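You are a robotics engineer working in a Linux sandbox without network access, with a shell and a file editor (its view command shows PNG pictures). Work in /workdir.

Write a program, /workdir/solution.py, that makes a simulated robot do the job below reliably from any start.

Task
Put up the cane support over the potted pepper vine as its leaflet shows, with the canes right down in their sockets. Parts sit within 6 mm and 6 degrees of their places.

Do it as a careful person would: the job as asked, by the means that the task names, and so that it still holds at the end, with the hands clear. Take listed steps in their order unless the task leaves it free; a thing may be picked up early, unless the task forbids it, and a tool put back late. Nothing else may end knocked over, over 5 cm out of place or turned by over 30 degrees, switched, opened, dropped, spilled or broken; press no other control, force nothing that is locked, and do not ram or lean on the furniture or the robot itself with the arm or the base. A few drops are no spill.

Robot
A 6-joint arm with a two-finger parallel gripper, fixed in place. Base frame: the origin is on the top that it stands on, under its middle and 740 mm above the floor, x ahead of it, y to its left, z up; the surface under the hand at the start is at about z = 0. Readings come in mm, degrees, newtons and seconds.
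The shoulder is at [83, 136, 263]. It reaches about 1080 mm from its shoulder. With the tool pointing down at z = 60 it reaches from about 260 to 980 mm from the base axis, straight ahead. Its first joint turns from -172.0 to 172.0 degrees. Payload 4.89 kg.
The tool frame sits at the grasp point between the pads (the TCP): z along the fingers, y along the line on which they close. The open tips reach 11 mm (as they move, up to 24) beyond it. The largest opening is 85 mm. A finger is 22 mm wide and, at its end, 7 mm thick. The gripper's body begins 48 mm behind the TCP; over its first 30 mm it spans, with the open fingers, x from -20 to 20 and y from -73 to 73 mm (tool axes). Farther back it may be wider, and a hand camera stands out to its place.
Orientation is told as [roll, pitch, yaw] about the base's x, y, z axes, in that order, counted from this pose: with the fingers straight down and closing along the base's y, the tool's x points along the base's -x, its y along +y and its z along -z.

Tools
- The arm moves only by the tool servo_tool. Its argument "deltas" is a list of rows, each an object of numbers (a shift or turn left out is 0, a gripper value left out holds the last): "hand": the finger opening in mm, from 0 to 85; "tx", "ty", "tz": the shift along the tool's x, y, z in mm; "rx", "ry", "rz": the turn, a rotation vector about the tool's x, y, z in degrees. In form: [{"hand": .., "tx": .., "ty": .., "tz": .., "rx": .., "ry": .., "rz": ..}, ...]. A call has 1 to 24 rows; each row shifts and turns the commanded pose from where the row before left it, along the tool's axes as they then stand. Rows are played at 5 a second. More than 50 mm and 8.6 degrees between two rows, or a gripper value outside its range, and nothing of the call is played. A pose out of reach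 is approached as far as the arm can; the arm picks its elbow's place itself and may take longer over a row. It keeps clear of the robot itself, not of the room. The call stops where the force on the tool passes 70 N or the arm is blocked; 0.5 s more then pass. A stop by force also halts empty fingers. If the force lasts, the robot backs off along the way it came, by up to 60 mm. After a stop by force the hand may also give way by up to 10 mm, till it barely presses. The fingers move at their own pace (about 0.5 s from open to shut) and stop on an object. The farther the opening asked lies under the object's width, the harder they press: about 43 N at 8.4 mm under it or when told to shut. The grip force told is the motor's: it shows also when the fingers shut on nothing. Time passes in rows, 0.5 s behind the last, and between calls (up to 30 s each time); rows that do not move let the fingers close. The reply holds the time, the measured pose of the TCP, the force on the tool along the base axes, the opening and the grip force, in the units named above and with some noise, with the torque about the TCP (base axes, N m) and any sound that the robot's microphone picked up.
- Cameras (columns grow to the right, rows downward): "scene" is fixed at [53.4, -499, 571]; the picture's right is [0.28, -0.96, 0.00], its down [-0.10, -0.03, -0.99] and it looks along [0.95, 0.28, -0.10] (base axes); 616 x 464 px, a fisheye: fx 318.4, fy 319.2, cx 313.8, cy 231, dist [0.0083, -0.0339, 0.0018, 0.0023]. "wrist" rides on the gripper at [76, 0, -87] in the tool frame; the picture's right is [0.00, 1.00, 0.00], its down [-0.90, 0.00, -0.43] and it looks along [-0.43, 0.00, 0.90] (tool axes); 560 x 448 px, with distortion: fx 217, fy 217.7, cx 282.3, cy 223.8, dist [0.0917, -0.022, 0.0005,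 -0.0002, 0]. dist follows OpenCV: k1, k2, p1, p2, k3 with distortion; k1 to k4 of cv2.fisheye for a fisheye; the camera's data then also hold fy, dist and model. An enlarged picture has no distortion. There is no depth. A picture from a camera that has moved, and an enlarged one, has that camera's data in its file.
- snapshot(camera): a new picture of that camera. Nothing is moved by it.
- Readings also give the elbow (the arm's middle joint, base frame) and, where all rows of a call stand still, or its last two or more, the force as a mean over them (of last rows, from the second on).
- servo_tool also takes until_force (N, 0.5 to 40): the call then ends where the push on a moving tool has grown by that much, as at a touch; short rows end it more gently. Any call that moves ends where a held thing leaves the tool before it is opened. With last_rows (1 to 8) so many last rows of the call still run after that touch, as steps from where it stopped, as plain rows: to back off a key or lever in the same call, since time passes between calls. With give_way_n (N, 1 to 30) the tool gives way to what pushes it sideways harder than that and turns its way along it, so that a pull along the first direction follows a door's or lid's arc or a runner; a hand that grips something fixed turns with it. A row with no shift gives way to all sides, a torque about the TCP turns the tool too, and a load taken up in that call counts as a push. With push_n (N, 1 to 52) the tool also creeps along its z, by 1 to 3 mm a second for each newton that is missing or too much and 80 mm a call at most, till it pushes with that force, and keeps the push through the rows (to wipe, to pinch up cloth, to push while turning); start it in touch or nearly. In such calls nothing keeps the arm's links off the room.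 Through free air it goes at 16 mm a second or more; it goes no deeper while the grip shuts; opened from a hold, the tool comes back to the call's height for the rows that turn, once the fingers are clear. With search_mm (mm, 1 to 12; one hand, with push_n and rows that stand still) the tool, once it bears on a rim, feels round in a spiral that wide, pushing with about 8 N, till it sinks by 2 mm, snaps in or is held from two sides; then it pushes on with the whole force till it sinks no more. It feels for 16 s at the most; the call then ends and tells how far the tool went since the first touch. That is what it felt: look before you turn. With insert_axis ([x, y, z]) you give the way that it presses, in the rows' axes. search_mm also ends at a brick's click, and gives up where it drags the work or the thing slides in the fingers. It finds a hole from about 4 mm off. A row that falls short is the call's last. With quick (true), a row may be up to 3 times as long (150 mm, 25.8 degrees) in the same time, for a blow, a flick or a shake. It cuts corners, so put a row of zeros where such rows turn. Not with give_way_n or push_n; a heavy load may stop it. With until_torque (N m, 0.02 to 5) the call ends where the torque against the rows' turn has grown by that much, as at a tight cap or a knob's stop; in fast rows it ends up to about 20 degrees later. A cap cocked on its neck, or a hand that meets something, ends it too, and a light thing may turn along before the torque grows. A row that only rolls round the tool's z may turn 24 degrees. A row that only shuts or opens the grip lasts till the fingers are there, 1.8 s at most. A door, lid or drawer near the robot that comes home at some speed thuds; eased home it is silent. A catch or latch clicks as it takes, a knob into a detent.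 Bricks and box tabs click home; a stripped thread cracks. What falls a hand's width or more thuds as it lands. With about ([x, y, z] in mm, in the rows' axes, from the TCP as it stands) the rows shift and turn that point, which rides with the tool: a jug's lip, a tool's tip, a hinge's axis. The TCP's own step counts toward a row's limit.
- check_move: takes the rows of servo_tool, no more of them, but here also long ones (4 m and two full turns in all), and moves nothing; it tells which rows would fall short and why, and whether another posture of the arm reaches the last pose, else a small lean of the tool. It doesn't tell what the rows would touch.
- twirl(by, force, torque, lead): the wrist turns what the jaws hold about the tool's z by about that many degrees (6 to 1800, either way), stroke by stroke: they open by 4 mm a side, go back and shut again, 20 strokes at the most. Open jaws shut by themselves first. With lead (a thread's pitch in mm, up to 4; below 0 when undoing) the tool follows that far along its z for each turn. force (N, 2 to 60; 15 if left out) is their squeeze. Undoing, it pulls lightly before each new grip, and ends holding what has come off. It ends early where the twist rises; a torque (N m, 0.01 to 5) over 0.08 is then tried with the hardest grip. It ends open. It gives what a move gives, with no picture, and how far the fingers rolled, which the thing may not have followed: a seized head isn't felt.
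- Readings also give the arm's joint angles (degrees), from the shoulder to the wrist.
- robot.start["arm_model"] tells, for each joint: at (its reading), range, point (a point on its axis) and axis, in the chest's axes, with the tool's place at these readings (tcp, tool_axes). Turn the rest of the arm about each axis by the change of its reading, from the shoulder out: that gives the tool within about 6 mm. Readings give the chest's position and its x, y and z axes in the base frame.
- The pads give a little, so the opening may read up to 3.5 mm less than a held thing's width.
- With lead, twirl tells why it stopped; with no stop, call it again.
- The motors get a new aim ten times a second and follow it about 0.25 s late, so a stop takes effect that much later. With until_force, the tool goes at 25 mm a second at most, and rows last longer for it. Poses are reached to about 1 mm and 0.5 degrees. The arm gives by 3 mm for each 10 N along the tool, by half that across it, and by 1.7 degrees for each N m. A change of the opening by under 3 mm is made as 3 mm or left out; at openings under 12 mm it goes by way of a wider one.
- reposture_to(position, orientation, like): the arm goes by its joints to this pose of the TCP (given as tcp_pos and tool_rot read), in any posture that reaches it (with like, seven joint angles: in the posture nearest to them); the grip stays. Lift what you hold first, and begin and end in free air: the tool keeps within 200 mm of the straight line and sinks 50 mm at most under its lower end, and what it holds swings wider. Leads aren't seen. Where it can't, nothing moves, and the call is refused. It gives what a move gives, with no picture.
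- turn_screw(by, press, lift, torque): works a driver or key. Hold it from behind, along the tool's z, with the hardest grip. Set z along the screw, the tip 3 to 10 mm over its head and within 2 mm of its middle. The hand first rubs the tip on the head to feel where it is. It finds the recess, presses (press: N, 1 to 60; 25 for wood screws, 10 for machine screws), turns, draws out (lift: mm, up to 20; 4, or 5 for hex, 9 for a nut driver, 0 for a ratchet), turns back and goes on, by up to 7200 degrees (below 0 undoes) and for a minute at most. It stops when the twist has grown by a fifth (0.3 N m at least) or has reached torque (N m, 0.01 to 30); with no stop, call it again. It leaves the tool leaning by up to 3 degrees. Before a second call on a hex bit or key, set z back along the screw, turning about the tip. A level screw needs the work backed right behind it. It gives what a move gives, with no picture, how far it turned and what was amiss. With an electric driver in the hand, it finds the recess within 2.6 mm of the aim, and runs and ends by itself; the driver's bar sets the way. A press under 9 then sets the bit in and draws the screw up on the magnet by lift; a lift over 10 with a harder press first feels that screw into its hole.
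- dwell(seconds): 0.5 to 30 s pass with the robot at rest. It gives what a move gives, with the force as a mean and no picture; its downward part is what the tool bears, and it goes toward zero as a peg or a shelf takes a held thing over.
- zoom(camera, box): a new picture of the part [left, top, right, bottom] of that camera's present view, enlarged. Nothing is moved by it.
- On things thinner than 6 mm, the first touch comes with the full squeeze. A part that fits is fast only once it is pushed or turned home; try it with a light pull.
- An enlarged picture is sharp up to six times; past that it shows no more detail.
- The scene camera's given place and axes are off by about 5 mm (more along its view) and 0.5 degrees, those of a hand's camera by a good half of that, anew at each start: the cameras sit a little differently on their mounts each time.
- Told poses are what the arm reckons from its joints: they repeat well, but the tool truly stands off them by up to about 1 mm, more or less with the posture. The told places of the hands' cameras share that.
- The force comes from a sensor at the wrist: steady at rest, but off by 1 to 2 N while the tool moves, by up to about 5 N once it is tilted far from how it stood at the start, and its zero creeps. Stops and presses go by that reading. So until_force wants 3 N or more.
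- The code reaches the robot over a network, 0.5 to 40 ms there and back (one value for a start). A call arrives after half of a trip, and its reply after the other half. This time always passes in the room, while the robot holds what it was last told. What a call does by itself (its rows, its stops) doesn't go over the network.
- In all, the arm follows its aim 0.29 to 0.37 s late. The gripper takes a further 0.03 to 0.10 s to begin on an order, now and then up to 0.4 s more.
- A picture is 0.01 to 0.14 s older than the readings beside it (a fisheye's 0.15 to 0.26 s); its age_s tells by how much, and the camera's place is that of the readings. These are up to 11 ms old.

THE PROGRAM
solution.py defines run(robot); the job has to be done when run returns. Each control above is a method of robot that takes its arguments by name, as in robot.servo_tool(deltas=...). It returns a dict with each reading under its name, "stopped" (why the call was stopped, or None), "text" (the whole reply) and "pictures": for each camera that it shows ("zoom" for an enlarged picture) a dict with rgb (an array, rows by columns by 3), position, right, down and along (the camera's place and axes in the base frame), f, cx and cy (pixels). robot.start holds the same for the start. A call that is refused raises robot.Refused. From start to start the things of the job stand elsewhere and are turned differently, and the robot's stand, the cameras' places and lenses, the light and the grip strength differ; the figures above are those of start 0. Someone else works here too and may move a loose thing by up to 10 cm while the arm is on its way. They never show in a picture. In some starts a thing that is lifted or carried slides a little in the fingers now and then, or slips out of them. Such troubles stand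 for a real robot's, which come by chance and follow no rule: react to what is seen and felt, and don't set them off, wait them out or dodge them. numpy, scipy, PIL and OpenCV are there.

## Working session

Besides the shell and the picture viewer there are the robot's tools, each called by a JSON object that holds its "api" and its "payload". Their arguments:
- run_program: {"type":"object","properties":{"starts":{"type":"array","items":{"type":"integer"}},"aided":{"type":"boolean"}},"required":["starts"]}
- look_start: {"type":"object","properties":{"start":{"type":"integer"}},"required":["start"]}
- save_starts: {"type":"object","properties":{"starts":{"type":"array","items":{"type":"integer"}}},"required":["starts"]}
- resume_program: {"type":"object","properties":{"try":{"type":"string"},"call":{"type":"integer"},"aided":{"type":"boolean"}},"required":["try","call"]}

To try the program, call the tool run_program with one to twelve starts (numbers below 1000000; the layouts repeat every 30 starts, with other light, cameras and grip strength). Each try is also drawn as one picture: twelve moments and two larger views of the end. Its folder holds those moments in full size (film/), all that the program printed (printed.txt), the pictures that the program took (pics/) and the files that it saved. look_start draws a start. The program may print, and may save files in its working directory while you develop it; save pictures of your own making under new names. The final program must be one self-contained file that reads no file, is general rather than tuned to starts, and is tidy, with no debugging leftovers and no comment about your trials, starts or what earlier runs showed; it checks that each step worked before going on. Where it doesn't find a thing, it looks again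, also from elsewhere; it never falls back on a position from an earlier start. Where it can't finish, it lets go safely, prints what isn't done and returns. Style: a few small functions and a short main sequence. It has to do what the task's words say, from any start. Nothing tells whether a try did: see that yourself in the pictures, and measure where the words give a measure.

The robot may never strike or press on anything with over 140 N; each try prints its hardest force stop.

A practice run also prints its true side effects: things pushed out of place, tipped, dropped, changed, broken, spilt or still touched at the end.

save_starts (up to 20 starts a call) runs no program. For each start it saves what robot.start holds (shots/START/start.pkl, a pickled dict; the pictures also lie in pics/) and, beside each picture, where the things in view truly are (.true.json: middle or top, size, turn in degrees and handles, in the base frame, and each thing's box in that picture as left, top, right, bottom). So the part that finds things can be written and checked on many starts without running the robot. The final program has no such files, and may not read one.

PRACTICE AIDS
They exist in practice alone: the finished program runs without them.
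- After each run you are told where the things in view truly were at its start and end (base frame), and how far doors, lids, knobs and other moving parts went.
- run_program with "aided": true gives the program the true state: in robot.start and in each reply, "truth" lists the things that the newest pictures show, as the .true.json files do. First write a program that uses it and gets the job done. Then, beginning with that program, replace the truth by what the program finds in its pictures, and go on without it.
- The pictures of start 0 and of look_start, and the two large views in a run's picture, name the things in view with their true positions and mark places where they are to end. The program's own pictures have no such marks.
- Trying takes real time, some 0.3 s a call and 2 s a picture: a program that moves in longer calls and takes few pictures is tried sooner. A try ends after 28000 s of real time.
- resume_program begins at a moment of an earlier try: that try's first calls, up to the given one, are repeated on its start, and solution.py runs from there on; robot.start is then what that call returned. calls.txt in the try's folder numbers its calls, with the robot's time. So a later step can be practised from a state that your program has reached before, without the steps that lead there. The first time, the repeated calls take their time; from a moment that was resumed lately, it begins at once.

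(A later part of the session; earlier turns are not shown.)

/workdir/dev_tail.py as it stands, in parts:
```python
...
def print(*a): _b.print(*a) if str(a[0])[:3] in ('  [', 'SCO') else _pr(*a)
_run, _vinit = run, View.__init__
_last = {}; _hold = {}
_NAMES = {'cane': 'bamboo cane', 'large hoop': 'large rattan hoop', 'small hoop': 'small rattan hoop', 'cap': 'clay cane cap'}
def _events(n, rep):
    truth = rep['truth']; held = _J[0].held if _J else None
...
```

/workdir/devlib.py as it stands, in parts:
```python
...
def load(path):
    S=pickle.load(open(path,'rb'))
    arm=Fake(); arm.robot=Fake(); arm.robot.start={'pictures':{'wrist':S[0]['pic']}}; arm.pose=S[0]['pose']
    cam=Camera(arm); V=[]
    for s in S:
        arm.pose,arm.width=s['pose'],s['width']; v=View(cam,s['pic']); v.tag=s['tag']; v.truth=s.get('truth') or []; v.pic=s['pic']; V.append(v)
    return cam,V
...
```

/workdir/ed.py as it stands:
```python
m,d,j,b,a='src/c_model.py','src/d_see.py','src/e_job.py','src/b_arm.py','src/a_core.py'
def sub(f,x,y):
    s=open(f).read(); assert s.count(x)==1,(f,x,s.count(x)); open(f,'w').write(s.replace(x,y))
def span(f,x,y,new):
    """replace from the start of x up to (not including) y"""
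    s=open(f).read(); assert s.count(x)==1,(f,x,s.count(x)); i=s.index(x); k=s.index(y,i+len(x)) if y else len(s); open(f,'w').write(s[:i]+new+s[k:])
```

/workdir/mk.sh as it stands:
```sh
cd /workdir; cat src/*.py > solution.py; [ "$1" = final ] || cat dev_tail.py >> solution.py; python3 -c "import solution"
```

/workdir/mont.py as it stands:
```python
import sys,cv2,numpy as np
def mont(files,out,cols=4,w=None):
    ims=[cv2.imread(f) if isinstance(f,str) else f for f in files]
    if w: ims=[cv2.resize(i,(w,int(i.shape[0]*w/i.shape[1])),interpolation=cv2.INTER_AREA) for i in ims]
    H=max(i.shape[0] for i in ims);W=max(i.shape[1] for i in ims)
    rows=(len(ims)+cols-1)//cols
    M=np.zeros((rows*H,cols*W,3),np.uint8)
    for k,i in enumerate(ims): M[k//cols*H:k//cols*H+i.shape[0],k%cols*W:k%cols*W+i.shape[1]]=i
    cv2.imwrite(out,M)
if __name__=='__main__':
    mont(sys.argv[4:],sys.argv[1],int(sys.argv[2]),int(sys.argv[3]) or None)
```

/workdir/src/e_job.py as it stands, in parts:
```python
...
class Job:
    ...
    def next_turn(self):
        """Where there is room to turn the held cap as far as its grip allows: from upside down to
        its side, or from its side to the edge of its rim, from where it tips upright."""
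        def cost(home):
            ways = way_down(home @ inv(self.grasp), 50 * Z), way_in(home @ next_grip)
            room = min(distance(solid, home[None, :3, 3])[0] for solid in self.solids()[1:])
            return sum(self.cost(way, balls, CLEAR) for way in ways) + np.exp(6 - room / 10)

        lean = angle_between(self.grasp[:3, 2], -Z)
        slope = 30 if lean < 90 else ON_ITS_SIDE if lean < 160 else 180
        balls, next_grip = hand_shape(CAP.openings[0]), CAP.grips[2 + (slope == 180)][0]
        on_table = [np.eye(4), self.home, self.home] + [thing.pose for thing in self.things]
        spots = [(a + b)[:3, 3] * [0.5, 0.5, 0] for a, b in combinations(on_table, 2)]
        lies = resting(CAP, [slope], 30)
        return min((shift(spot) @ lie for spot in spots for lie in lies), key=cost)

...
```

```bash
cd /workdir; cat t42.py; python3 - <<'E'
import pickle
S=pickle.load(open('runs/069_start336/shots.pkl','rb'))
for s in S[1:]:
    if 60<s['call']<100: print(s['call'],s['tag'],s['pose'][:3,3].round(0),[(n,p[:2,3].round(0).tolist()) for n,p in s['things']])
E
```

```text
from t33 import *
from multiprocessing import Pool
LAY=pickle.load(open('layouts.pkl','rb'))
def one(n):
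    job=mkjob(n%30); arm=job.arm; job.things=[Thing(KINDS[k],p) for k,p in LAY[n%30] if k in ('pot','holder','leaflet') or 'rest' in k]; job.pot=job.known(POT)[0]; job.fitted=[0,1,2,3,4]
    def mvv(*c,**k): arm.aim=arm.pose=c[-1]
    arm.move=mvv; arm.width=85; t0=time.time(); rng=np.random.default_rng(n)
    cap=[p for k,p in LAY[n%30] if k=='cap'][0]
    while 1:
        spot=cap[:3,3]*[1,1,0]+[*rng.normal(0,60,2),0]
        if min(distance(s,(spot+20*Z)[None])[0] for s in job.solids()[1:])>27: break
    pose=shift(spot)@CAP_LIES[1 if n%3 else rng.integers(2,26)]; out=[n,'r%.0f'%apart(shift(spot),job.pot.pose)]
    try:
        for stage in range(5):
            job.held=None
            tool=job.approach([[way_in(pose@g) for g in G] for G in CAP.grips],85,CLEAR); grip=inv(pose)@tool
            out+=['|%.0f'%angle_between(grip[:3,2],-Z)]
            job.grasp=aligned(DOWN,inv(grip)); job.held=Thing(CAP,job.grasp); job.home=pose
            if job.grasp[2,2]<-.7: break
            home=job.next_turn()
            tool=job.approach([[way_down(home@s@inv(job.grasp),50*Z) for s in spins(360,15)]],79,CLEAR)
            out+=['room%.0f y%.0f'%(min(distance(s,home[None,:3,3])[0] for s in job.solids()[1:]),np.degrees(np.arcsin(tool[2,1])))]
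            pose=home if home[2,2]<.5 else shift([*home[:2,3],16.5])
    except NoRoom: out.append('NOROOM')
    return out+['%.0fs'%(time.time()-t0)]
with Pool(2) as P:
    for o in P.map(one,range(30)): print(*o)
63 look_round [ 507. -166.  450.] [('pot', [507.0, -166.0]), ('leaflet', [913.0, -243.0]), ('holder', [302.0, 48.0]), ('cane', [360.0, 78.0]), ('cane', [302.0, 48.0]), ('cane', [244.0, 19.0]), ('large hoop', [629.0, -357.0]), ('small hoop', [596.0, 19.0]), ('large rest', [629.0, -358.0]), ('small rest', [596.0, 19.0])]
67 look_round [ 507. -166.  450.] [('pot', [507.0, -166.0]), ('leaflet', [913.0, -243.0]), ('holder', [302.0, 48.0]), ('cane', [360.0, 78.0]), ('cane', [302.0, 48.0]), ('cane', [244.0, 19.0]), ('large hoop', [629.0, -357.0]), ('small hoop', [596.0, 19.0]), ('large rest', [629.0, -358.0]), ('small rest', [596.0, 19.0])]
71 look_round [ 440. -296.  198.] [('pot', [506.0, -166.0]), ('leaflet', [913.0, -243.0]), ('large rest', [629.0, -358.0]), ('small rest', [596.0, 19.0]), ('holder', [302.0, 48.0]), ('cane', [360.0, 78.0]), ('cane', [302.0, 48.0]), ('cane', [244.0, 19.0]), ('large hoop', [628.0, -357.0]), ('small hoop', [596.0, 19.0]), ('cap', [356.0, -291.0])]
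76 look_round [ 318. -215.  198.] [('pot', [506.0, -166.0]), ('leaflet', [913.0, -243.0]), ('large rest', [629.0, -358.0]), ('small rest', [596.0, 19.0]), ('holder', [302.0, 48.0]), ('cane', [360.0, 78.0]), ('cane', [302.0, 48.0]), ('cane', [244.0, 19.0]), ('large hoop', [628.0, -357.0]), ('small hoop', [596.0, 19.0]), ('cap', [356.0, -291.0])]
81 get_ready [ 392. -324.  340.] [('pot', [506.0, -166.0]), ('leaflet', [913.0, -243.0]), ('large rest', [629.0, -358.0]), ('small rest', [596.0, 19.0]), ('holder', [302.0, 48.0]), ('cane', [360.0, 78.0]), ('cane', [302.0, 48.0]), ('cane', [244.0, 19.0]), ('large hoop', [628.0, -357.0]), ('small hoop', [596.0, 19.0]), ('cap', [361.0, -284.0])]
84 get_ready [ 391. -324.   89.] [('pot', [507.0, -164.0]), ('leaflet', [913.0, -243.0]), ('large rest', [629.0, -358.0]), ('small rest', [596.0, 19.0]), ('holder', [302.0, 48.0]), ('cane', [360.0, 78.0]), ('cane', [302.0, 48.0]), ('cane', [244.0, 19.0]), ('large hoop', [628.0, -357.0]), ('small hoop', [596.0, 19.0]), ('cap', [362.0, -284.0])]
92 put_back [ 364. -288.   96.] [('pot', [507.0, -164.0]), ('leaflet', [913.0, -243.0]), ('large rest', [629.0, -358.0]), ('small rest', [596.0, 19.0]), ('holder', [302.0, 48.0]), ('cane', [360.0, 78.0]), ('cane', [302.0, 48.0]), ('cane', [244.0, 19.0]), ('large hoop', [628.0, -357.0]), ('small hoop', [596.0, 19.0])]
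```

```bash
cd /workdir; python3 t42.py > /tmp/a.txt; python3 - <<'E'
from ed import *
sub(j,'''        spots = [(a + b)[:3, 3] * [0.5, 0.5, 0] for a, b in combinations(on_table, 2)]
''','''        spots = [pose[:3, 3] * [1, 1, 0] for ends in combinations(on_table, 2)
                 for pose in np.linspace(*ends, 5)[1:-1]]
''')
E
python3 t42.py > /tmp/b.txt; paste -d'\n' /tmp/a.txt /tmp/b.txt
```

```text
0 r180 |70 room135 y0 |0 7s
0 r180 |70 room135 y0 |0 10s
1 r272 |140 room179 y0 |70 room179 y0 |0 14s
1 r272 |140 room130 y0 |70 room130 y-0 |0 21s
2 r186 |140 room150 y0 |70 room150 y0 |0 12s
2 r186 |140 room150 y0 |70 room116 y0 |0 24s
3 r227 |70 room134 y0 |0 6s
3 r227 |70 room134 y0 |0 12s
4 r223 |140 room130 y0 |70 room130 y-0 |0 16s
4 r223 |140 room130 y0 |70 room130 y-0 |0 26s
5 r181 |140 room88 y0 |70 room141 y-0 |20 10s
5 r181 |140 room88 y0 |70 room141 y-0 |20 23s
6 r148 |115 room101 y0 |70 room101 y0 |0 12s
6 r148 |115 room101 y0 |70 room108 y0 |20 23s
7 r173 |140 room71 y0 |70 room71 y0 |0 7s
7 r173 |140 room71 y0 |70 room93 y0 |0 25s
8 r154 |140 room46 y0 |70 room69 y-0 |20 5s
8 r154 |140 room51 y0 |70 room91 y-0 |0 20s
9 r212 |70 room94 y-0 |20 4s
9 r212 |70 room94 y-0 |20 8s
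10 r123 |140 room72 y-14 |70 room79 y-0 |0 7s
10 r123 |140 room90 y0 |70 room91 y-0 |0 21s
11 r169 |140 room74 y0 |70 room74 y-0 |0 7s
11 r169 |140 room74 y0 |70 room74 y-0 |0 17s
12 r284 |70 room191 y0 |0 6s
12 r284 |70 room191 y0 |0 14s
13 r279 |140 room53 y0 |70 room61 y-0 |20 6s
13 r279 |140 room68 y0 |70 room61 y0 |0 22s
14 r130 |140 room134 y0 |70 room111 y-0 |0 9s
14 r130 |140 room134 y0 |70 room111 y-0 |0 22s
15 r165 |140 room109 y0 |70 room109 y0 |0 9s
15 r165 |140 room145 y0 |70 room109 y-0 |0 24s
16 r125 |140 room119 y-0 |70 room119 y0 |0 8s
16 r125 |140 room119 y-0 |70 room119 y0 |0 24s
17 r246 |140 room93 y0 |70 room94 y-0 |0 9s
17 r246 |140 room136 y0 |70 room102 y-0 |0 22s
18 r140 |70 room101 y0 |20 3s
18 r140 |70 room101 y0 |20 7s
19 r197 |140 room105 y0 |70 room105 y-0 |0 10s
19 r197 |140 room105 y0 |70 room103 y-0 |0 24s
20 r278 |140 room185 y0 |70 room185 y-0 |0 11s
20 r278 |140 room185 y0 |70 room131 y-0 |0 32s
21 r258 |140 room106 y-0 |70 room114 y-0 |0 10s
21 r258 |140 room94 y-0 |70 room114 y-0 |0 21s
22 r418 |140 room162 y-0 |70 room162 y-0 |0 10s
22 r418 |140 room162 y-0 |70 room162 y-0 |0 29s
23 r249 |140 room146 y0 |70 room146 y0 |20 11s
23 r249 |140 room146 y0 |70 room146 y0 |20 27s
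24 r259 |140 room118 y0 |70 room118 y-0 |0 9s
24 r259 |140 room118 y0 |70 room118 y-0 |0 19s
25 r174 |140 room91 y0 |70 room91 y-0 |0 8s
25 r174 |140 room91 y0 |70 room91 y-0 |0 17s
26 r359 |140 room155 y0 |70 room155 y0 |0 15s
26 r359 |140 room155 y0 |70 room195 y0 |0 34s
27 r310 |70 room106 y-0 |0 4s
27 r310 |70 room129 y-0 |0 10s
28 r296 |140 room147 y0 |70 room116 y-0 |0 11s
28 r296 |140 room147 y0 |70 room116 y-0 |0 22s
29 r235 |140 room142 y0 |70 room142 y0 |0 11s
29 r235 |140 room142 y0 |70 room142 y0 |0 23s
```

```bash
cd /workdir; awk 'length>100' src/*.py; sh mk.sh final; python3 -m pyflakes solution.py 2>&1 | head; wc -l solution.py; cp solution.py final_v2.py; diff <(cat src_v6/*.py) final_v2.py | grep -c '^[<>]'
```

```text
python3.13: No module named pyflakes
1135 solution.py
121
```

{"api": "run_program", "payload": {"starts": [4020,4021,4022,4023,4024,4025,4026,4027,4028,4029]}}

```text
start 4020: the program ran to its end; ended at 455 s after 310 calls; force stops 0; side effects: none; picture: runs/070_start4020/film.png
truly, at the start (base frame, mm): pepper vine pot middle [468.0, -354.0, 84.0], turned -180.0 degrees; bamboo cane middle [741.0, -224.0, 120.0], turned -171.0 degrees; bamboo cane middle [751.0, -288.0, 120.0], turned -171.0 degrees; bamboo cane middle [762.0, -352.0, 120.0], turned -171.0 degrees; large rattan hoop middle [288.0, -385.0, 16.0], turned -151.0 degrees; small rattan hoop middle [643.0, -416.0, 16.0], turned 174.0 degrees; clay cane cap middle [572.0, -207.0, 17.0], turned -38.0 degrees; pepper vine support leaflet middle [214.0, -583.0, 133.0], turned 180.0 degrees; large hoop rest middle [288.0, -385.0, 6.0], turned -151.0 degrees
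truly, at the end (base frame, mm): pepper vine pot middle [468.0, -354.0, 84.0], turned -180.0 degrees; bamboo cane middle [468.0, -391.0, 142.0], turned 90.0 degrees; bamboo cane middle [500.0, -335.0, 142.0], turned -23.0 degrees; bamboo cane middle [436.0, -336.0, 142.0], turned 89.0 degrees; large rattan hoop middle [468.0, -354.0, 130.0], turned -150.0 degrees; small rattan hoop middle [468.0, -354.0, 188.0], turned 146.0 degrees; clay cane cap middle [468.0, -354.0, 244.0], turned -61.0 degrees
The cane support is up.

start 4021: the program ran to its end; ended at 466 s after 327 calls; force stops 0; side effects: none; picture: runs/070_start4021/film.png
truly, at the start (base frame, mm): pepper vine pot middle [329.0, -287.0, 84.0], turned -179.0 degrees; bamboo cane middle [609.0, -123.0, 120.0], turned 178.0 degrees; bamboo cane middle [606.0, -188.0, 120.0], turned 178.0 degrees; bamboo cane middle [604.0, -253.0, 120.0], turned 178.0 degrees; large rattan hoop middle [148.0, -274.0, 16.0], turned -151.0 degrees; small rattan hoop middle [354.0, -478.0, 16.0], turned 151.0 degrees; clay cane cap middle [378.0, -74.0, 17.0], turned -138.0 degrees; cane holder middle [607.0, -188.0, 23.0], turned 178.0 degrees; small hoop rest middle [354.0, -478.0, 6.0], turned 151.0 degrees
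truly, at the end (base frame, mm): pepper vine pot middle [329.0, -287.0, 84.0], turned -179.0 degrees; bamboo cane middle [329.0, -324.0, 142.0], turned 75.0 degrees; bamboo cane middle [296.0, -269.0, 142.0], turned 71.0 degrees; bamboo cane middle [360.0, -266.0, 142.0], turned -31.0 degrees; large rattan hoop middle [329.0, -286.0, 132.0], turned -118.0 degrees; small rattan hoop middle [330.0, -286.0, 191.0], turned 149.0 degrees; clay cane cap middle [328.0, -287.0, 244.0], turned -166.0 degrees
The cane support is up.

start 4022: the program ran to its end; ended at 469 s after 327 calls; force stops 0; side effects: none; picture: runs/070_start4022/film.png
truly, at the start (base frame, mm): pepper vine pot middle [419.0, -311.0, 84.0], turned 174.0 degrees; bamboo cane middle [631.0, -119.0, 120.0], turned -132.0 degrees; bamboo cane middle [679.0, -163.0, 120.0], turned -132.0 degrees; bamboo cane middle [727.0, -207.0, 120.0], turned -132.0 degrees; large rattan hoop middle [215.0, -312.0, 16.0], turned 165.0 degrees; small rattan hoop middle [496.0, -478.0, 16.0], turned -155.0 degrees; clay cane cap middle [514.0, -129.0, 17.0], turned 73.0 degrees; pepper vine support leaflet middle [153.0, -528.0, 133.0], turned 179.0 degrees; large hoop rest middle [215.0, -312.0, 6.0], turned 165.0 degrees
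truly, at the end (base frame, mm): pepper vine pot middle [419.0, -311.0, 84.0], turned 174.0 degrees; bamboo cane middle [452.0, -296.0, 142.0], turned -12.0 degrees; bamboo cane middle [389.0, -289.0, 142.0], turned 92.0 degrees; bamboo cane middle [415.0, -347.0, 142.0], turned 114.0 degrees; large rattan hoop middle [419.0, -310.0, 130.0], turned 167.0 degrees; small rattan hoop middle [419.0, -311.0, 188.0], turned 156.0 degrees; clay cane cap middle [419.0, -310.0, 244.0], turned 40.0 degrees
The cane support is up.

start 4023: the program ran to its end; ended at 464 s after 322 calls; force stops 0; side effects: none; picture: runs/070_start4023/film.png
truly, at the start (base frame, mm): pepper vine pot middle [417.0, -353.0, 84.0], turned -178.0 degrees; bamboo cane middle [716.0, -322.0, 120.0], turned -174.0 degrees; bamboo cane middle [723.0, -387.0, 120.0], turned -174.0 degrees; bamboo cane middle [730.0, -452.0, 120.0], turned -174.0 degrees; large rattan hoop middle [220.0, -395.0, 16.0], turned -176.0 degrees; small rattan hoop middle [574.0, -462.0, 16.0], turned 168.0 degrees; clay cane cap middle [611.0, -262.0, 17.0], turned 6.0 degrees; small hoop rest middle [574.0, -462.0, 6.0], turned 168.0 degrees
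truly, at the end (base frame, mm): pepper vine pot middle [417.0, -353.0, 84.0], turned -178.0 degrees; bamboo cane middle [448.0, -333.0, 142.0], turned -25.0 degrees; bamboo cane middle [419.0, -389.0, 142.0], turned 108.0 degrees; large rattan hoop middle [417.0, -353.0, 130.0], turned -166.0 degrees; small rattan hoop middle [417.0, -353.0, 187.0], turned 110.0 degrees; clay cane cap middle [417.0, -353.0, 243.0], turned -15.0 degrees
The cane support is up.

start 4024: the program ran to its end; ended at 469 s after 322 calls; force stops 0; side effects: none; picture: runs/070_start4024/film.png
truly, at the start (base frame, mm): pepper vine pot middle [464.0, -341.0, 84.0], turned -178.0 degrees; bamboo cane middle [759.0, -245.0, 120.0], turned 173.0 degrees; bamboo cane middle [751.0, -310.0, 120.0], turned 173.0 degrees; bamboo cane middle [743.0, -374.0, 120.0], turned 173.0 degrees; large rattan hoop middle [282.0, -319.0, 16.0], turned -177.0 degrees; small rattan hoop middle [579.0, -515.0, 16.0], turned -157.0 degrees; clay cane cap middle [570.0, -118.0, 17.0], turned 168.0 degrees; pepper vine support leaflet middle [230.0, -572.0, 133.0], turned -180.0 degrees; large hoop rest middle [282.0, -319.0, 6.0], turned -177.0 degrees; small hoop rest middle [579.0, -515.0, 6.0], turned -157.0 degrees
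truly, at the end (base frame, mm): pepper vine pot middle [464.0, -341.0, 84.0], turned -178.0 degrees; bamboo cane middle [464.0, -378.0, 142.0], turned 76.0 degrees; bamboo cane middle [431.0, -324.0, 142.0], turned 72.0 degrees; bamboo cane middle [495.0, -321.0, 142.0], turned -26.0 degrees; large rattan hoop middle [464.0, -341.0, 131.0], turned -157.0 degrees; small rattan hoop middle [465.0, -341.0, 189.0], turned 160.0 degrees; clay cane cap middle [465.0, -341.0, 244.0], turned 141.0 degrees; pepper vine support leaflet middle [230.0, -572.0, 133.0], turned -180.0 degrees
The cane support is up.

start 4025: the program ran to its end; ended at 448 s after 314 calls; force stops 0; side effects: none; picture: runs/070_start4025/film.png
truly, at the start (base frame, mm): pepper vine pot middle [461.0, -251.0, 84.0], turned 177.0 degrees; bamboo cane middle [728.0, -228.0, 120.0], turned -155.0 degrees; bamboo cane middle [755.0, -287.0, 120.0], turned -155.0 degrees; bamboo cane middle [783.0, -346.0, 120.0], turned -155.0 degrees; large rattan hoop middle [264.0, -286.0, 16.0], turned 178.0 degrees; small rattan hoop middle [615.0, -377.0, 16.0], turned -179.0 degrees; clay cane cap middle [626.0, -175.0, 17.0], turned -150.0 degrees; pepper vine support leaflet middle [219.0, -526.0, 133.0], turned 177.0 degrees; large hoop rest middle [264.0, -286.0, 6.0], turned 178.0 degrees
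truly, at the end (base frame, mm): pepper vine pot middle [461.0, -251.0, 84.0], turned 177.0 degrees; bamboo cane middle [493.0, -233.0, 142.0], turned -25.0 degrees; bamboo cane middle [430.0, -231.0, 142.0], turned 85.0 degrees; bamboo cane middle [459.0, -288.0, 142.0], turned 102.0 degrees; large rattan hoop middle [461.0, -251.0, 131.0], turned -168.0 degrees; small rattan hoop middle [461.0, -251.0, 189.0], turned 166.0 degrees; clay cane cap middle [460.0, -251.0, 244.0], turned -179.0 degrees
The cane support is up.

start 4026: the program ran to its end; ended at 467 s after 315 calls; force stops 0; side effects: none; picture: runs/070_start4026/film.png
truly, at the start (base frame, mm): pepper vine pot middle [507.0, -165.0, 84.0], turned -49.0 degrees; bamboo cane middle [246.0, 21.0, 120.0], turned -63.0 degrees; bamboo cane middle [304.0, 50.0, 120.0], turned -63.0 degrees; bamboo cane middle [362.0, 80.0, 120.0], turned -63.0 degrees; large rattan hoop middle [628.0, -357.0, 16.0], turned -77.0 degrees; small rattan hoop middle [598.0, 20.0, 16.0], turned -76.0 degrees; clay cane cap middle [300.0, -241.0, 17.0], turned 162.0 degrees; small hoop rest middle [598.0, 20.0, 6.0], turned -76.0 degrees; cane holder middle [304.0, 50.0, 23.0], turned -63.0 degrees
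truly, at the end (base frame, mm): pepper vine pot middle [507.0, -165.0, 84.0], turned -49.0 degrees; bamboo cane middle [513.0, -201.0, 142.0], turned -140.0 degrees; bamboo cane middle [472.0, -154.0, 142.0], turned -115.0 degrees; bamboo cane middle [535.0, -141.0, 142.0], turned -88.0 degrees; large rattan hoop middle [507.0, -165.0, 131.0], turned -21.0 degrees; small rattan hoop middle [507.0, -165.0, 189.0], turned -95.0 degrees; clay cane cap middle [507.0, -166.0, 244.0], turned -167.0 degrees
The cane support is up.

start 4027: the program ran to its end; ended at 468 s after 318 calls; force stops 0; side effects: none; picture: runs/070_start4027/film.png
truly, at the start (base frame, mm): pepper vine pot middle [591.0, -101.0, 84.0], turned -49.0 degrees; bamboo cane middle [322.0, -35.0, 120.0], turned -30.0 degrees; bamboo cane middle [354.0, 21.0, 120.0], turned -30.0 degrees; bamboo cane middle [387.0, 77.0, 120.0], turned -30.0 degrees; large rattan hoop middle [688.0, -298.0, 16.0], turned -43.0 degrees; small rattan hoop middle [544.0, 80.0, 16.0], turned -63.0 degrees; clay cane cap middle [432.0, -185.0, 17.0], turned -55.0 degrees; small hoop rest middle [544.0, 80.0, 6.0], turned -63.0 degrees; cane holder middle [354.0, 21.0, 23.0], turned -30.0 degrees
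truly, at the end (base frame, mm): pepper vine pot middle [591.0, -101.0, 84.0], turned -49.0 degrees; bamboo cane middle [599.0, -137.0, 142.0], turned -109.0 degrees; bamboo cane middle [619.0, -77.0, 142.0], turned -40.0 degrees; bamboo cane middle [557.0, -89.0, 142.0], turned -143.0 degrees; large rattan hoop middle [591.0, -101.0, 130.0], turned -85.0 degrees; small rattan hoop middle [591.0, -101.0, 188.0], turned -90.0 degrees; clay cane cap middle [591.0, -101.0, 244.0], turned -34.0 degrees
The cane support is up.

start 4028: the program ran to its end; ended at 448 s after 318 calls; force stops 0; side effects: none; picture: runs/070_start4028/film.png
truly, at the start (base frame, mm): pepper vine pot middle [371.0, -359.0, 84.0], turned -174.0 degrees; bamboo cane middle [670.0, -383.0, 120.0], turned 173.0 degrees; bamboo cane middle [662.0, -448.0, 120.0], turned 173.0 degrees; bamboo cane middle [654.0, -512.0, 120.0], turned 173.0 degrees; large rattan hoop middle [154.0, -296.0, 16.0], turned 173.0 degrees; small rattan hoop middle [550.0, -486.0, 16.0], turned -165.0 degrees; clay cane cap middle [392.0, -198.0, 17.0], turned 29.0 degrees; cane holder middle [663.0, -448.0, 23.0], turned 173.0 degrees; small hoop rest middle [550.0, -486.0, 6.0], turned -165.0 degrees
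truly, at the end (base frame, mm): pepper vine pot middle [371.0, -359.0, 84.0], turned -174.0 degrees; bamboo cane middle [402.0, -338.0, 142.0], turned -26.0 degrees; bamboo cane middle [338.0, -343.0, 142.0], turned 73.0 degrees; bamboo cane middle [375.0, -396.0, 142.0], turned 94.0 degrees; large rattan hoop middle [371.0, -359.0, 131.0], turned 141.0 degrees; small rattan hoop middle [371.0, -359.0, 189.0], turned -162.0 degrees; clay cane cap middle [373.0, -359.0, 244.0], turned 15.0 degrees
The cane support is up.

start 4029: the program ran to its end; ended at 736 s after 505 calls; force stops 0; side effects: none; picture: runs/070_start4029/film.png
truly, at the start (base frame, mm): pepper vine pot middle [310.0, -483.0, 84.0], turned -100.0 degrees; bamboo cane middle [363.0, -193.0, 120.0], turned -86.0 degrees; bamboo cane middle [427.0, -188.0, 120.0], turned -86.0 degrees; bamboo cane middle [492.0, -184.0, 120.0], turned -86.0 degrees; large rattan hoop middle [340.0, -688.0, 16.0], turned -86.0 degrees; small rattan hoop middle [351.0, -301.0, 16.0], turned -108.0 degrees; clay cane cap middle [561.0, -439.0, 17.0], turned 52.0 degrees; small hoop rest middle [351.0, -301.0, 6.0], turned -108.0 degrees; cane holder middle [427.0, -188.0, 23.0], turned -86.0 degrees; large hoop rest middle [340.0, -688.0, 6.0], turned -86.0 degrees; pepper vine support leaflet middle [580.0, -741.0, 133.0], turned -87.0 degrees
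truly, at the end (base frame, mm): pepper vine pot middle [310.0, -483.0, 84.0], turned -100.0 degrees; bamboo cane middle [297.0, -448.0, 142.0], turned -168.0 degrees; bamboo cane middle [286.0, -511.0, 142.0], turned 167.0 degrees; bamboo cane middle [346.0, -489.0, 142.0], turned -93.0 degrees; large rattan hoop middle [310.0, -483.0, 131.0], turned -31.0 degrees; small rattan hoop middle [310.0, -483.0, 189.0], turned 152.0 degrees; clay cane cap middle [310.0, -482.0, 244.0], turned 32.0 degrees
Trouble: the large hoop isn't seen in its place.
Trouble: the large hoop isn't seen in its place.
Trouble: a move fell short (stopped in row 5: the held thing left the tool).
Trouble: a move fell short (stopped in row 5: the held thing left the tool).
The cane support is up.
```

```bash
cd /workdir; cat endm.py; python3 endm.py 070
```

```text
import sys,glob,cv2,numpy as np,os
from mont import mont
ims=[]
for d in sorted(glob.glob(f'runs/{sys.argv[1]}_*')):
    f=sorted(glob.glob(d+'/pics/*zoom*.png')+glob.glob(d+'/pics/*zoom*.jpg'))
    im=cv2.resize(cv2.imread(f[-2]),(560,448)); cv2.putText(im,d[9:],(5,24),0,.8,(0,255,255),2); ims.append(im)
mont(ims,'pics/m1.png',5 if len(ims)<=10 else 4,380)
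```

View /workdir/pics/m1.png

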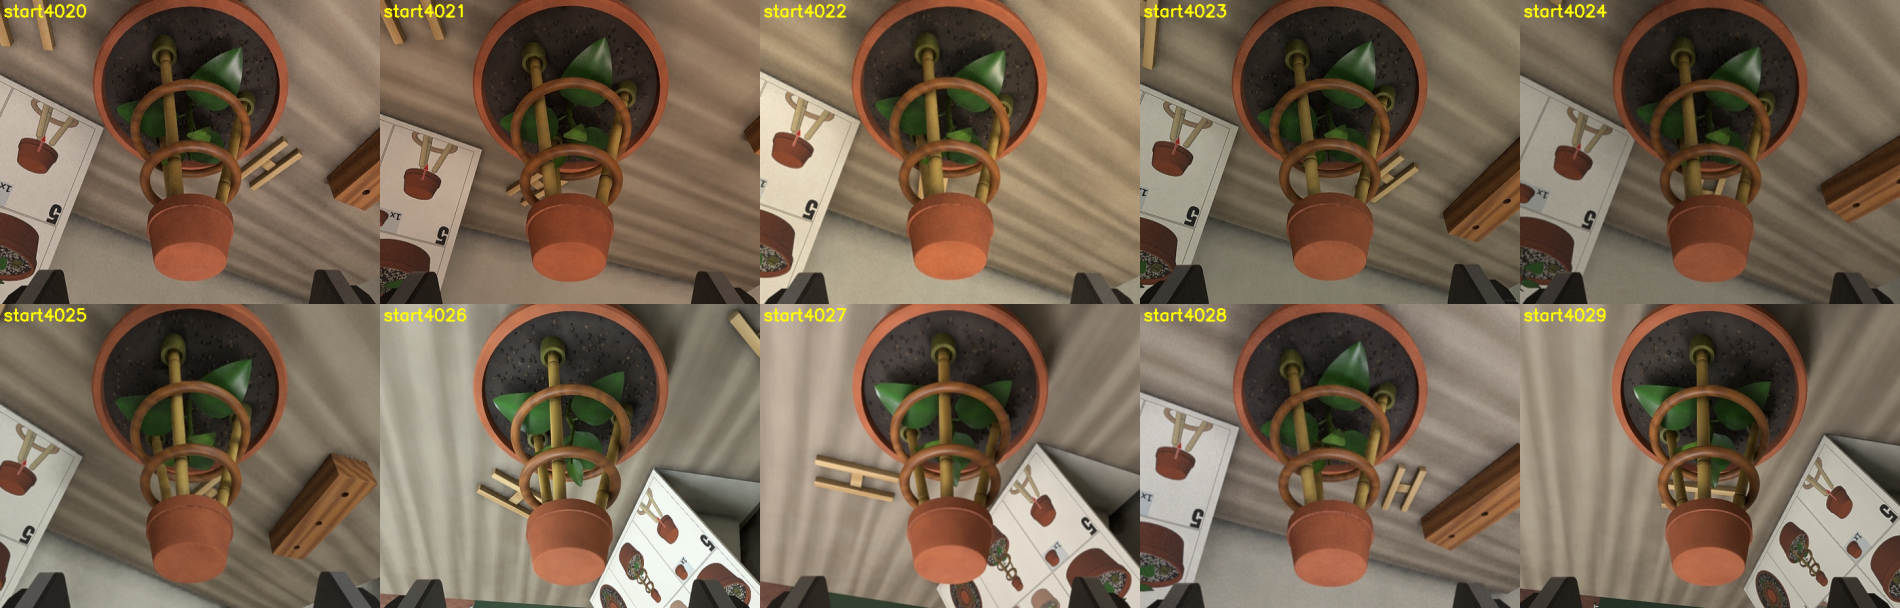

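```bash
cd /workdir; python3 - <<'E'
import glob,cv2
from mont import mont
f=sorted(glob.glob('runs/070_start4023/pics/*zoom*.png')+glob.glob('runs/070_start4023/pics/*zoom*.jpg'))[-3:]
mont([cv2.resize(cv2.imread(x),(560,448)) for x in f],'pics/m2.png',3,400)
E
```

```text
(no output)
```

View /workdir/pics/m2.png

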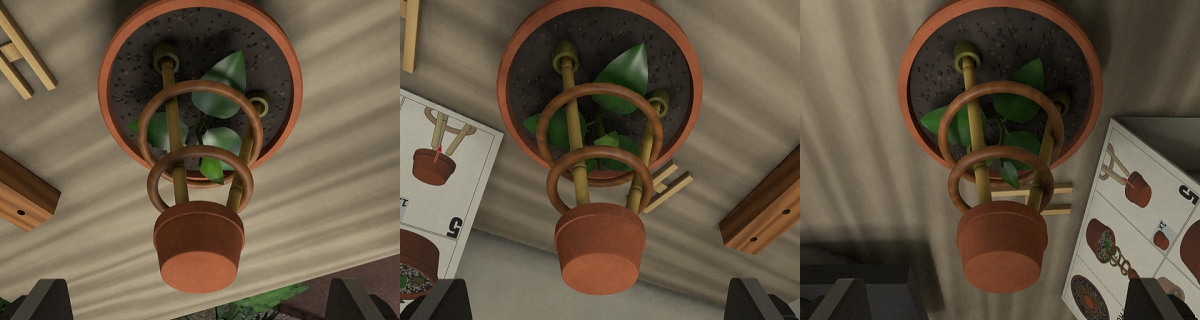

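{"api": "run_program", "payload": {"starts": [4030,4031,4032,4033,4034,4035,4036,4037,4038,4039]}}

```text
start 4030: the program ran to its end; ended at 474 s after 322 calls; force stops 0; side effects: none; picture: runs/071_start4030/film.png
truly, at the start (base frame, mm): pepper vine pot middle [466.0, -284.0, 84.0], turned 180.0 degrees; bamboo cane middle [759.0, -203.0, 120.0], turned -171.0 degrees; bamboo cane middle [769.0, -267.0, 120.0], turned -171.0 degrees; bamboo cane middle [779.0, -331.0, 120.0], turned -171.0 degrees; large rattan hoop middle [285.0, -223.0, 16.0], turned -146.0 degrees; small rattan hoop middle [586.0, -444.0, 16.0], turned 158.0 degrees; clay cane cap middle [542.0, -119.0, 17.0], turned -86.0 degrees; large hoop rest middle [285.0, -223.0, 6.0], turned -146.0 degrees; small hoop rest middle [586.0, -444.0, 6.0], turned 158.0 degrees
truly, at the end (base frame, mm): pepper vine pot middle [466.0, -284.0, 84.0], turned 180.0 degrees; bamboo cane middle [434.0, -266.0, 142.0], turned 74.0 degrees; bamboo cane middle [498.0, -266.0, 142.0], turned -33.0 degrees; bamboo cane middle [466.0, -321.0, 142.0], turned 97.0 degrees; large rattan hoop middle [466.0, -284.0, 130.0], turned -97.0 degrees; small rattan hoop middle [466.0, -284.0, 188.0], turned 135.0 degrees; clay cane cap middle [465.0, -284.0, 244.0], turned -113.0 degrees
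The cane support is up.

start 4031: the program ran to its end; ended at 405 s after 315 calls; force stops 0; side effects: none; picture: runs/071_start4031/film.png
truly, at the start (base frame, mm): pepper vine pot middle [360.0, -474.0, 84.0], turned -89.0 degrees; bamboo cane middle [159.0, -263.0, 120.0], turned -99.0 degrees; bamboo cane middle [223.0, -274.0, 120.0], turned -99.0 degrees; bamboo cane middle [287.0, -284.0, 120.0], turned -99.0 degrees; large rattan hoop middle [268.0, -698.0, 16.0], turned -123.0 degrees; small rattan hoop middle [425.0, -326.0, 16.0], turned -92.0 degrees; clay cane cap middle [190.0, -567.0, 17.0], turned -84.0 degrees; small hoop rest middle [425.0, -326.0, 6.0], turned -92.0 degrees; cane holder middle [223.0, -273.0, 23.0], turned -99.0 degrees
truly, at the end (base frame, mm): pepper vine pot middle [276.0, -450.0, 84.0], turned -90.0 degrees; bamboo cane middle [258.0, -482.0, 142.0], turned -166.0 degrees; bamboo cane middle [257.0, -418.0, 142.0], turned -154.0 degrees; bamboo cane middle [314.0, -450.0, 142.0], turned 85.0 degrees; large rattan hoop middle [267.0, -699.0, 16.0], turned -116.0 degrees; small rattan hoop middle [425.0, -326.0, 16.0], turned -92.0 degrees; clay cane cap middle [190.0, -567.0, 17.0], turned -84.0 degrees; large hoop rest middle [268.0, -698.0, 6.0], turned -123.0 degrees; pepper vine support leaflet middle [573.0, -768.0, 133.0], turned -89.0 degrees
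Trouble: the pictures of the pot don't agree.
Trouble: the large hoop can't be lined up.
Trouble: the large hoop can't be lined up.
Trouble: the large hoop can't be lined up.
Trouble: the large hoop can't be lined up.
Not in place: large hoop, small hoop, cap.

start 4032: the program ran to its end; ended at 548 s after 369 calls; force stops 0; side effects: none; picture: runs/071_start4032/film.png
truly, at the start (base frame, mm): pepper vine pot middle [475.0, -335.0, 84.0], turned 176.0 degrees; bamboo cane middle [749.0, -316.0, 120.0], turned -159.0 degrees; bamboo cane middle [772.0, -376.0, 120.0], turned -159.0 degrees; bamboo cane middle [795.0, -437.0, 120.0], turned -159.0 degrees; large rattan hoop middle [265.0, -282.0, 16.0], turned -172.0 degrees; small rattan hoop middle [622.0, -513.0, 16.0], turned -174.0 degrees; clay cane cap middle [559.0, -127.0, 17.0], turned -97.0 degrees; cane holder middle [772.0, -376.0, 23.0], turned -159.0 degrees
truly, at the end (base frame, mm): pepper vine pot middle [475.0, -335.0, 84.0], turned 176.0 degrees; bamboo cane middle [508.0, -319.0, 142.0], turned -26.0 degrees; bamboo cane middle [445.0, -315.0, 142.0], turned 91.0 degrees; bamboo cane middle [472.0, -372.0, 142.0], turned 96.0 degrees; large rattan hoop middle [475.0, -336.0, 130.0], turned 138.0 degrees; small rattan hoop middle [475.0, -336.0, 188.0], turned 130.0 degrees; clay cane cap middle [475.0, -335.0, 244.0], turned -135.0 degrees
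Trouble: a move fell short (stopped in row 1: the held thing left the tool).
The cane support is up.

start 4033: the program ran to its end; ended at 461 s after 317 calls; force stops 0; side effects: none; picture: runs/071_start4033/film.png
truly, at the start (base frame, mm): pepper vine pot middle [462.0, -271.0, 84.0], turned -175.0 degrees; bamboo cane middle [746.0, -320.0, 120.0], turned 173.0 degrees; bamboo cane middle [738.0, -384.0, 120.0], turned 173.0 degrees; bamboo cane middle [731.0, -449.0, 120.0], turned 173.0 degrees; large rattan hoop middle [248.0, -248.0, 16.0], turned -172.0 degrees; small rattan hoop middle [630.0, -348.0, 16.0], turned 170.0 degrees; clay cane cap middle [551.0, -511.0, 17.0], turned 177.0 degrees; pepper vine support leaflet middle [190.0, -529.0, 133.0], turned -180.0 degrees; large hoop rest middle [248.0, -248.0, 6.0], turned -172.0 degrees
truly, at the end (base frame, mm): pepper vine pot middle [462.0, -271.0, 84.0], turned -175.0 degrees; bamboo cane middle [492.0, -249.0, 142.0], turned -24.0 degrees; bamboo cane middle [428.0, -255.0, 142.0], turned 75.0 degrees; bamboo cane middle [464.0, -307.0, 142.0], turned 92.0 degrees; large rattan hoop middle [462.0, -271.0, 131.0], turned 138.0 degrees; small rattan hoop middle [462.0, -271.0, 189.0], turned -170.0 degrees; clay cane cap middle [463.0, -271.0, 244.0], turned -175.0 degrees
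The cane support is up.

start 4034: the program ran to its end; ended at 599 s after 415 calls; force stops 0; side effects: none; picture: runs/071_start4034/film.png
truly, at the start (base frame, mm): pepper vine pot middle [372.0, -347.0, 84.0], turned -178.0 degrees; bamboo cane middle [646.0, -183.0, 120.0], turned -167.0 degrees; bamboo cane middle [661.0, -246.0, 120.0], turned -167.0 degrees; bamboo cane middle [676.0, -309.0, 120.0], turned -167.0 degrees; large rattan hoop middle [175.0, -331.0, 16.0], turned 168.0 degrees; small rattan hoop middle [529.0, -430.0, 16.0], turned 174.0 degrees; clay cane cap middle [315.0, -161.0, 17.0], turned 7.0 degrees; large hoop rest middle [175.0, -331.0, 6.0], turned 168.0 degrees; pepper vine support leaflet middle [100.0, -582.0, 133.0], turned -179.0 degrees; small hoop rest middle [529.0, -430.0, 6.0], turned 174.0 degrees
truly, at the end (base frame, mm): pepper vine pot middle [429.0, -315.0, 84.0], turned -177.0 degrees; bamboo cane middle [431.0, -352.0, 142.0], turned 101.0 degrees; bamboo cane middle [460.0, -294.0, 142.0], turned -19.0 degrees; bamboo cane middle [396.0, -298.0, 142.0], turned 91.0 degrees; large rattan hoop middle [429.0, -315.0, 131.0], turned 160.0 degrees; small rattan hoop middle [429.0, -315.0, 189.0], turned 147.0 degrees; clay cane cap middle [429.0, -315.0, 244.0], turned 14.0 degrees
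Trouble: the pictures of the pot don't agree.
Trouble: a move fell short (stopped in row 5: the held thing left the tool).
The cane support is up.

start 4035: the program ran to its end; ended at 491 s after 346 calls; force stops 0; side effects: none; picture: runs/071_start4035/film.png
truly, at the start (base frame, mm): pepper vine pot middle [470.0, -285.0, 84.0], turned -180.0 degrees; bamboo cane middle [794.0, -130.0, 120.0], turned 168.0 degrees; bamboo cane middle [781.0, -194.0, 120.0], turned 168.0 degrees; bamboo cane middle [767.0, -257.0, 120.0], turned 168.0 degrees; large rattan hoop middle [258.0, -293.0, 16.0], turned 146.0 degrees; small rattan hoop middle [656.0, -329.0, 16.0], turned -148.0 degrees; clay cane cap middle [512.0, -68.0, 17.0], turned 87.0 degrees; cane holder middle [781.0, -194.0, 23.0], turned 168.0 degrees; small hoop rest middle [656.0, -329.0, 6.0], turned -148.0 degrees
truly, at the end (base frame, mm): pepper vine pot middle [424.0, -246.0, 84.0], turned 179.0 degrees; bamboo cane middle [424.0, -283.0, 142.0], turned 59.0 degrees; bamboo cane middle [392.0, -227.0, 142.0], turned 52.0 degrees; bamboo cane middle [456.0, -228.0, 142.0], turned -53.0 degrees; large rattan hoop middle [424.0, -246.0, 130.0], turned 154.0 degrees; small rattan hoop middle [424.0, -246.0, 188.0], turned -179.0 degrees; clay cane cap middle [424.0, -246.0, 244.0], turned 62.0 degrees
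Trouble: the pictures of the pot don't agree.
The cane support is up.

start 4036: the program ran to its end; ended at 565 s after 383 calls; force stops 0; side effects: none; picture: runs/071_start4036/film.png
truly, at the start (base frame, mm): pepper vine pot middle [412.0, -308.0, 84.0], turned 178.0 degrees; bamboo cane middle [680.0, -150.0, 120.0], turned -162.0 degrees; bamboo cane middle [700.0, -211.0, 120.0], turned -162.0 degrees; bamboo cane middle [719.0, -273.0, 120.0], turned -162.0 degrees; large rattan hoop middle [224.0, -393.0, 16.0], turned 166.0 degrees; small rattan hoop middle [603.0, -420.0, 16.0], turned 169.0 degrees; clay cane cap middle [403.0, -462.0, 17.0], turned 8.0 degrees
truly, at the end (base frame, mm): pepper vine pot middle [412.0, -308.0, 84.0], turned 178.0 degrees; bamboo cane middle [411.0, -345.0, 142.0], turned 81.0 degrees; bamboo cane middle [444.0, -291.0, 142.0], turned -25.0 degrees; bamboo cane middle [381.0, -289.0, 142.0], turned 87.0 degrees; large rattan hoop middle [412.0, -309.0, 130.0], turned 149.0 degrees; small rattan hoop middle [412.0, -309.0, 189.0], turned 146.0 degrees; clay cane cap middle [413.0, -309.0, 244.0], turned 10.0 degrees
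Trouble: a move fell short (stopped in row 5: the held thing left the tool).
The cane support is up.

start 4037: the program ran to its end; ended at 483 s after 327 calls; force stops 0; side effects: none; picture: runs/071_start4037/film.png
truly, at the start (base frame, mm): pepper vine pot middle [473.0, -300.0, 84.0], turned -178.0 degrees; bamboo cane middle [690.0, -158.0, 120.0], turned -179.0 degrees; bamboo cane middle [690.0, -223.0, 120.0], turned -179.0 degrees; bamboo cane middle [691.0, -288.0, 120.0], turned -179.0 degrees; large rattan hoop middle [271.0, -250.0, 16.0], turned 175.0 degrees; small rattan hoop middle [568.0, -457.0, 16.0], turned -173.0 degrees; clay cane cap middle [544.0, -117.0, 17.0], turned 128.0 degrees; cane holder middle [691.0, -223.0, 23.0], turned -179.0 degrees
truly, at the end (base frame, mm): pepper vine pot middle [473.0, -300.0, 84.0], turned -178.0 degrees; bamboo cane middle [474.0, -337.0, 142.0], turned 75.0 degrees; bamboo cane middle [441.0, -283.0, 142.0], turned 72.0 degrees; bamboo cane middle [504.0, -280.0, 142.0], turned -28.0 degrees; large rattan hoop middle [473.0, -301.0, 130.0], turned 169.0 degrees; small rattan hoop middle [474.0, -300.0, 189.0], turned 158.0 degrees; clay cane cap middle [473.0, -299.0, 244.0], turned 104.0 degrees
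The cane support is up.

start 4038: the program ran to its end; ended at 461 s after 318 calls; force stops 0; side effects: none; picture: runs/071_start4038/film.png
truly, at the start (base frame, mm): pepper vine pot middle [420.0, -360.0, 84.0], turned -177.0 degrees; bamboo cane middle [683.0, -382.0, 120.0], turned -129.0 degrees; bamboo cane middle [734.0, -422.0, 120.0], turned -129.0 degrees; bamboo cane middle [785.0, -463.0, 120.0], turned -129.0 degrees; large rattan hoop middle [210.0, -312.0, 16.0], turned -173.0 degrees; small rattan hoop middle [583.0, -409.0, 16.0], turned -172.0 degrees; clay cane cap middle [481.0, -198.0, 17.0], turned 93.0 degrees; pepper vine support leaflet middle [90.0, -573.0, 133.0], turned -179.0 degrees; large hoop rest middle [210.0, -312.0, 6.0], turned -173.0 degrees
truly, at the end (base frame, mm): pepper vine pot middle [420.0, -360.0, 84.0], turned -177.0 degrees; bamboo cane middle [450.0, -341.0, 142.0], turned -3.0 degrees; bamboo cane middle [422.0, -397.0, 142.0], turned 137.0 degrees; large rattan hoop middle [420.0, -361.0, 130.0], turned 144.0 degrees; small rattan hoop middle [419.0, -361.0, 188.0], turned -169.0 degrees; clay cane cap middle [420.0, -361.0, 244.0], turned 76.0 degrees
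The cane support is up.

start 4039: the program ran to its end; ended at 457 s after 303 calls; force stops 0; side effects: none; picture: runs/071_start4039/film.png
truly, at the start (base frame, mm): pepper vine pot middle [301.0, -479.0, 84.0], turned -85.0 degrees; bamboo cane middle [319.0, -145.0, 120.0], turned -101.0 degrees; bamboo cane middle [383.0, -157.0, 120.0], turned -101.0 degrees; bamboo cane middle [446.0, -169.0, 120.0], turned -101.0 degrees; large rattan hoop middle [313.0, -699.0, 16.0], turned -97.0 degrees; small rattan hoop middle [478.0, -393.0, 16.0], turned -119.0 degrees; clay cane cap middle [149.0, -448.0, 17.0], turned 5.0 degrees; small hoop rest middle [478.0, -393.0, 6.0], turned -119.0 degrees; cane holder middle [383.0, -157.0, 23.0], turned -101.0 degrees; large hoop rest middle [313.0, -699.0, 6.0], turned -97.0 degrees
truly, at the end (base frame, mm): pepper vine pot middle [301.0, -479.0, 84.0], turned -85.0 degrees; bamboo cane middle [280.0, -449.0, 142.0], turned 154.0 degrees; bamboo cane middle [338.0, -476.0, 142.0], turned 105.0 degrees; bamboo cane middle [286.0, -513.0, 142.0], turned 140.0 degrees; large rattan hoop middle [301.0, -480.0, 130.0], turned -146.0 degrees; small rattan hoop middle [302.0, -479.0, 188.0], turned -123.0 degrees; clay cane cap middle [302.0, -480.0, 244.0], turned 20.0 degrees
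The cane support is up.
```

```bash
cd /workdir; ls runs/071_start4031/pics | tr '\n' ' ' | cut -c1-2500; echo; sed -n 150,215p runs/071_start4031/calls.txt | tr '\n' ';'; cat runs/071_start4031/pics/$(ls runs/071_start4031/pics | grep json | tail -1)
```

```text
000_scene.json 000_scene.png 000_wrist.json 000_wrist.png 005_wrist.json 005_wrist.png 010_wrist.json 010_wrist.png 015_wrist.json 015_wrist.png 020_wrist.json 020_wrist.png 024_zoom.json 024_zoom.png 029_zoom.json 029_zoom.png 034_zoom.json 034_zoom.png 040_wrist.json 040_wrist.png 044_wrist.json 044_wrist.png 049_wrist.json 049_wrist.png 054_wrist.json 054_wrist.png 058_zoom.json 058_zoom.png 063_zoom.json 063_zoom.png 068_zoom.json 068_zoom.png 074_wrist.json 074_wrist.png 078_wrist.json 078_wrist.png 091_wrist.json 091_wrist.png 095_zoom.json 095_zoom.png 111_zoom.json 111_zoom.png 116_zoom.json 116_zoom.png 122_zoom.json 122_zoom.png 127_wrist.json 127_wrist.png 130_wrist.json 130_wrist.png 142_wrist.json 142_wrist.png 145_zoom.json 145_zoom.png 160_zoom.json 160_zoom.png 166_zoom.json 166_zoom.png 170_zoom.json 170_zoom.png 176_wrist.json 176_wrist.png 179_wrist.json 179_wrist.png 193_wrist.json 193_wrist.png 196_zoom.json 196_zoom.png 211_zoom.json 211_zoom.png 216_zoom.json 216_zoom.png 221_zoom.json 221_zoom.png 225_zoom.json 225_zoom.png 230_zoom.json 230_zoom.png 235_zoom.json 235_zoom.png 240_wrist.json 240_wrist.png 243_wrist.json 243_wrist.png 254_wrist.json 254_wrist.png 257_wrist.json 257_wrist.png 260_wrist.json 260_wrist.png 264_wrist.json 264_wrist.png 269_wrist.json 269_wrist.png 273_wrist.json 273_wrist.png 277_wrist.json 277_wrist.png 281_wrist.json 281_wrist.png 285_wrist.json 285_wrist.png 288_wrist.json 288_wrist.png 291_wrist.json 291_wrist.png 296_wrist.json 296_wrist.png 300_wrist.json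 300_wrist.png 304_wrist.json 304_wrist.png 309_wrist.json 309_wrist.png 312_wrist.json 312_wrist.png 315_wrist.json 315_wrist.png 318_wrist.json 318_wrist.png 323_wrist.json 323_wrist.png 327_wrist.json 327_wrist.png 332_wrist.json 332_wrist.png 335_wrist.json 335_wrist.png 338_wrist.json 338_wrist.png 341_wrist.json 341_wrist.png 343_wrist.json 343_wrist.png 

150 213.0 s snapshot;151 214.2 s servo_tool;152 215.2 s dwell;153 215.2 s snapshot;154 216.1 s servo_tool;155 218.9 s servo_tool;156 220.0 s servo_tool;157 221.0 s dwell;158 221.9 s servo_tool;159 223.6 s servo_tool;160 223.9 s check_move;161 229.4 s servo_tool;162 235.0 s servo_tool;163 235.8 s servo_tool;164 236.8 s dwell;165 236.8 s snapshot;166 238.1 s servo_tool;167 239.1 s dwell;168 239.1 s zoom;169 240.5 s servo_tool;170 245.9 s servo_tool;171 247.4 s servo_tool;172 248.4 s dwell;173 253.1 s servo_tool;174 254.2 s servo_tool;175 255.7 s servo_tool;176 256.7 s servo_tool;177 258.0 s servo_tool;178 258.0 s check_move;179 260.3 s servo_tool;180 261.3 s dwell;181 261.3 s zoom;182 261.4 s check_move;183 266.9 s servo_tool;184 267.8 s servo_tool;185 268.8 s dwell;186 268.8 s zoom;187 268.9 s check_move;188 274.4 s servo_tool;189 275.4 s dwell;190 275.4 s zoom;191 275.5 s check_move;192 278.2 s servo_tool;193 279.2 s dwell;194 279.2 s zoom;195 279.3 s check_move;196 284.8 s servo_tool;197 286.3 s servo_tool;198 287.3 s dwell;199 287.3 s zoom;200 287.4 s check_move;201 292.7 s servo_tool;202 293.7 s dwell;203 293.7 s zoom;204 296.5 s check_move;205 300.6 s servo_tool;206 301.9 s servo_tool;207 302.9 s dwell;208 302.9 s snapshot;209 304.8 s servo_tool;210 305.8 s dwell;211 305.8 s snapshot;212 306.8 s servo_tool;213 309.7 s servo_tool;214 310.7 s servo_tool;215 311.8 s dwell;{"position": [248.3, -557.7, 379.8], "right":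 [-0.4123, 0.8418, 0.3484], "down": [0.8775, 0.264, 0.4003], "along": [0.245, 0.4709, -0.8475], "f": 217.0, "cx": 282.3, "cy": 223.8, "fy": 217.7, "dist": [0.0917, -0.022, 0.0005, -0.0002, 0], "model": "radial", "age_s": 0.044}
```

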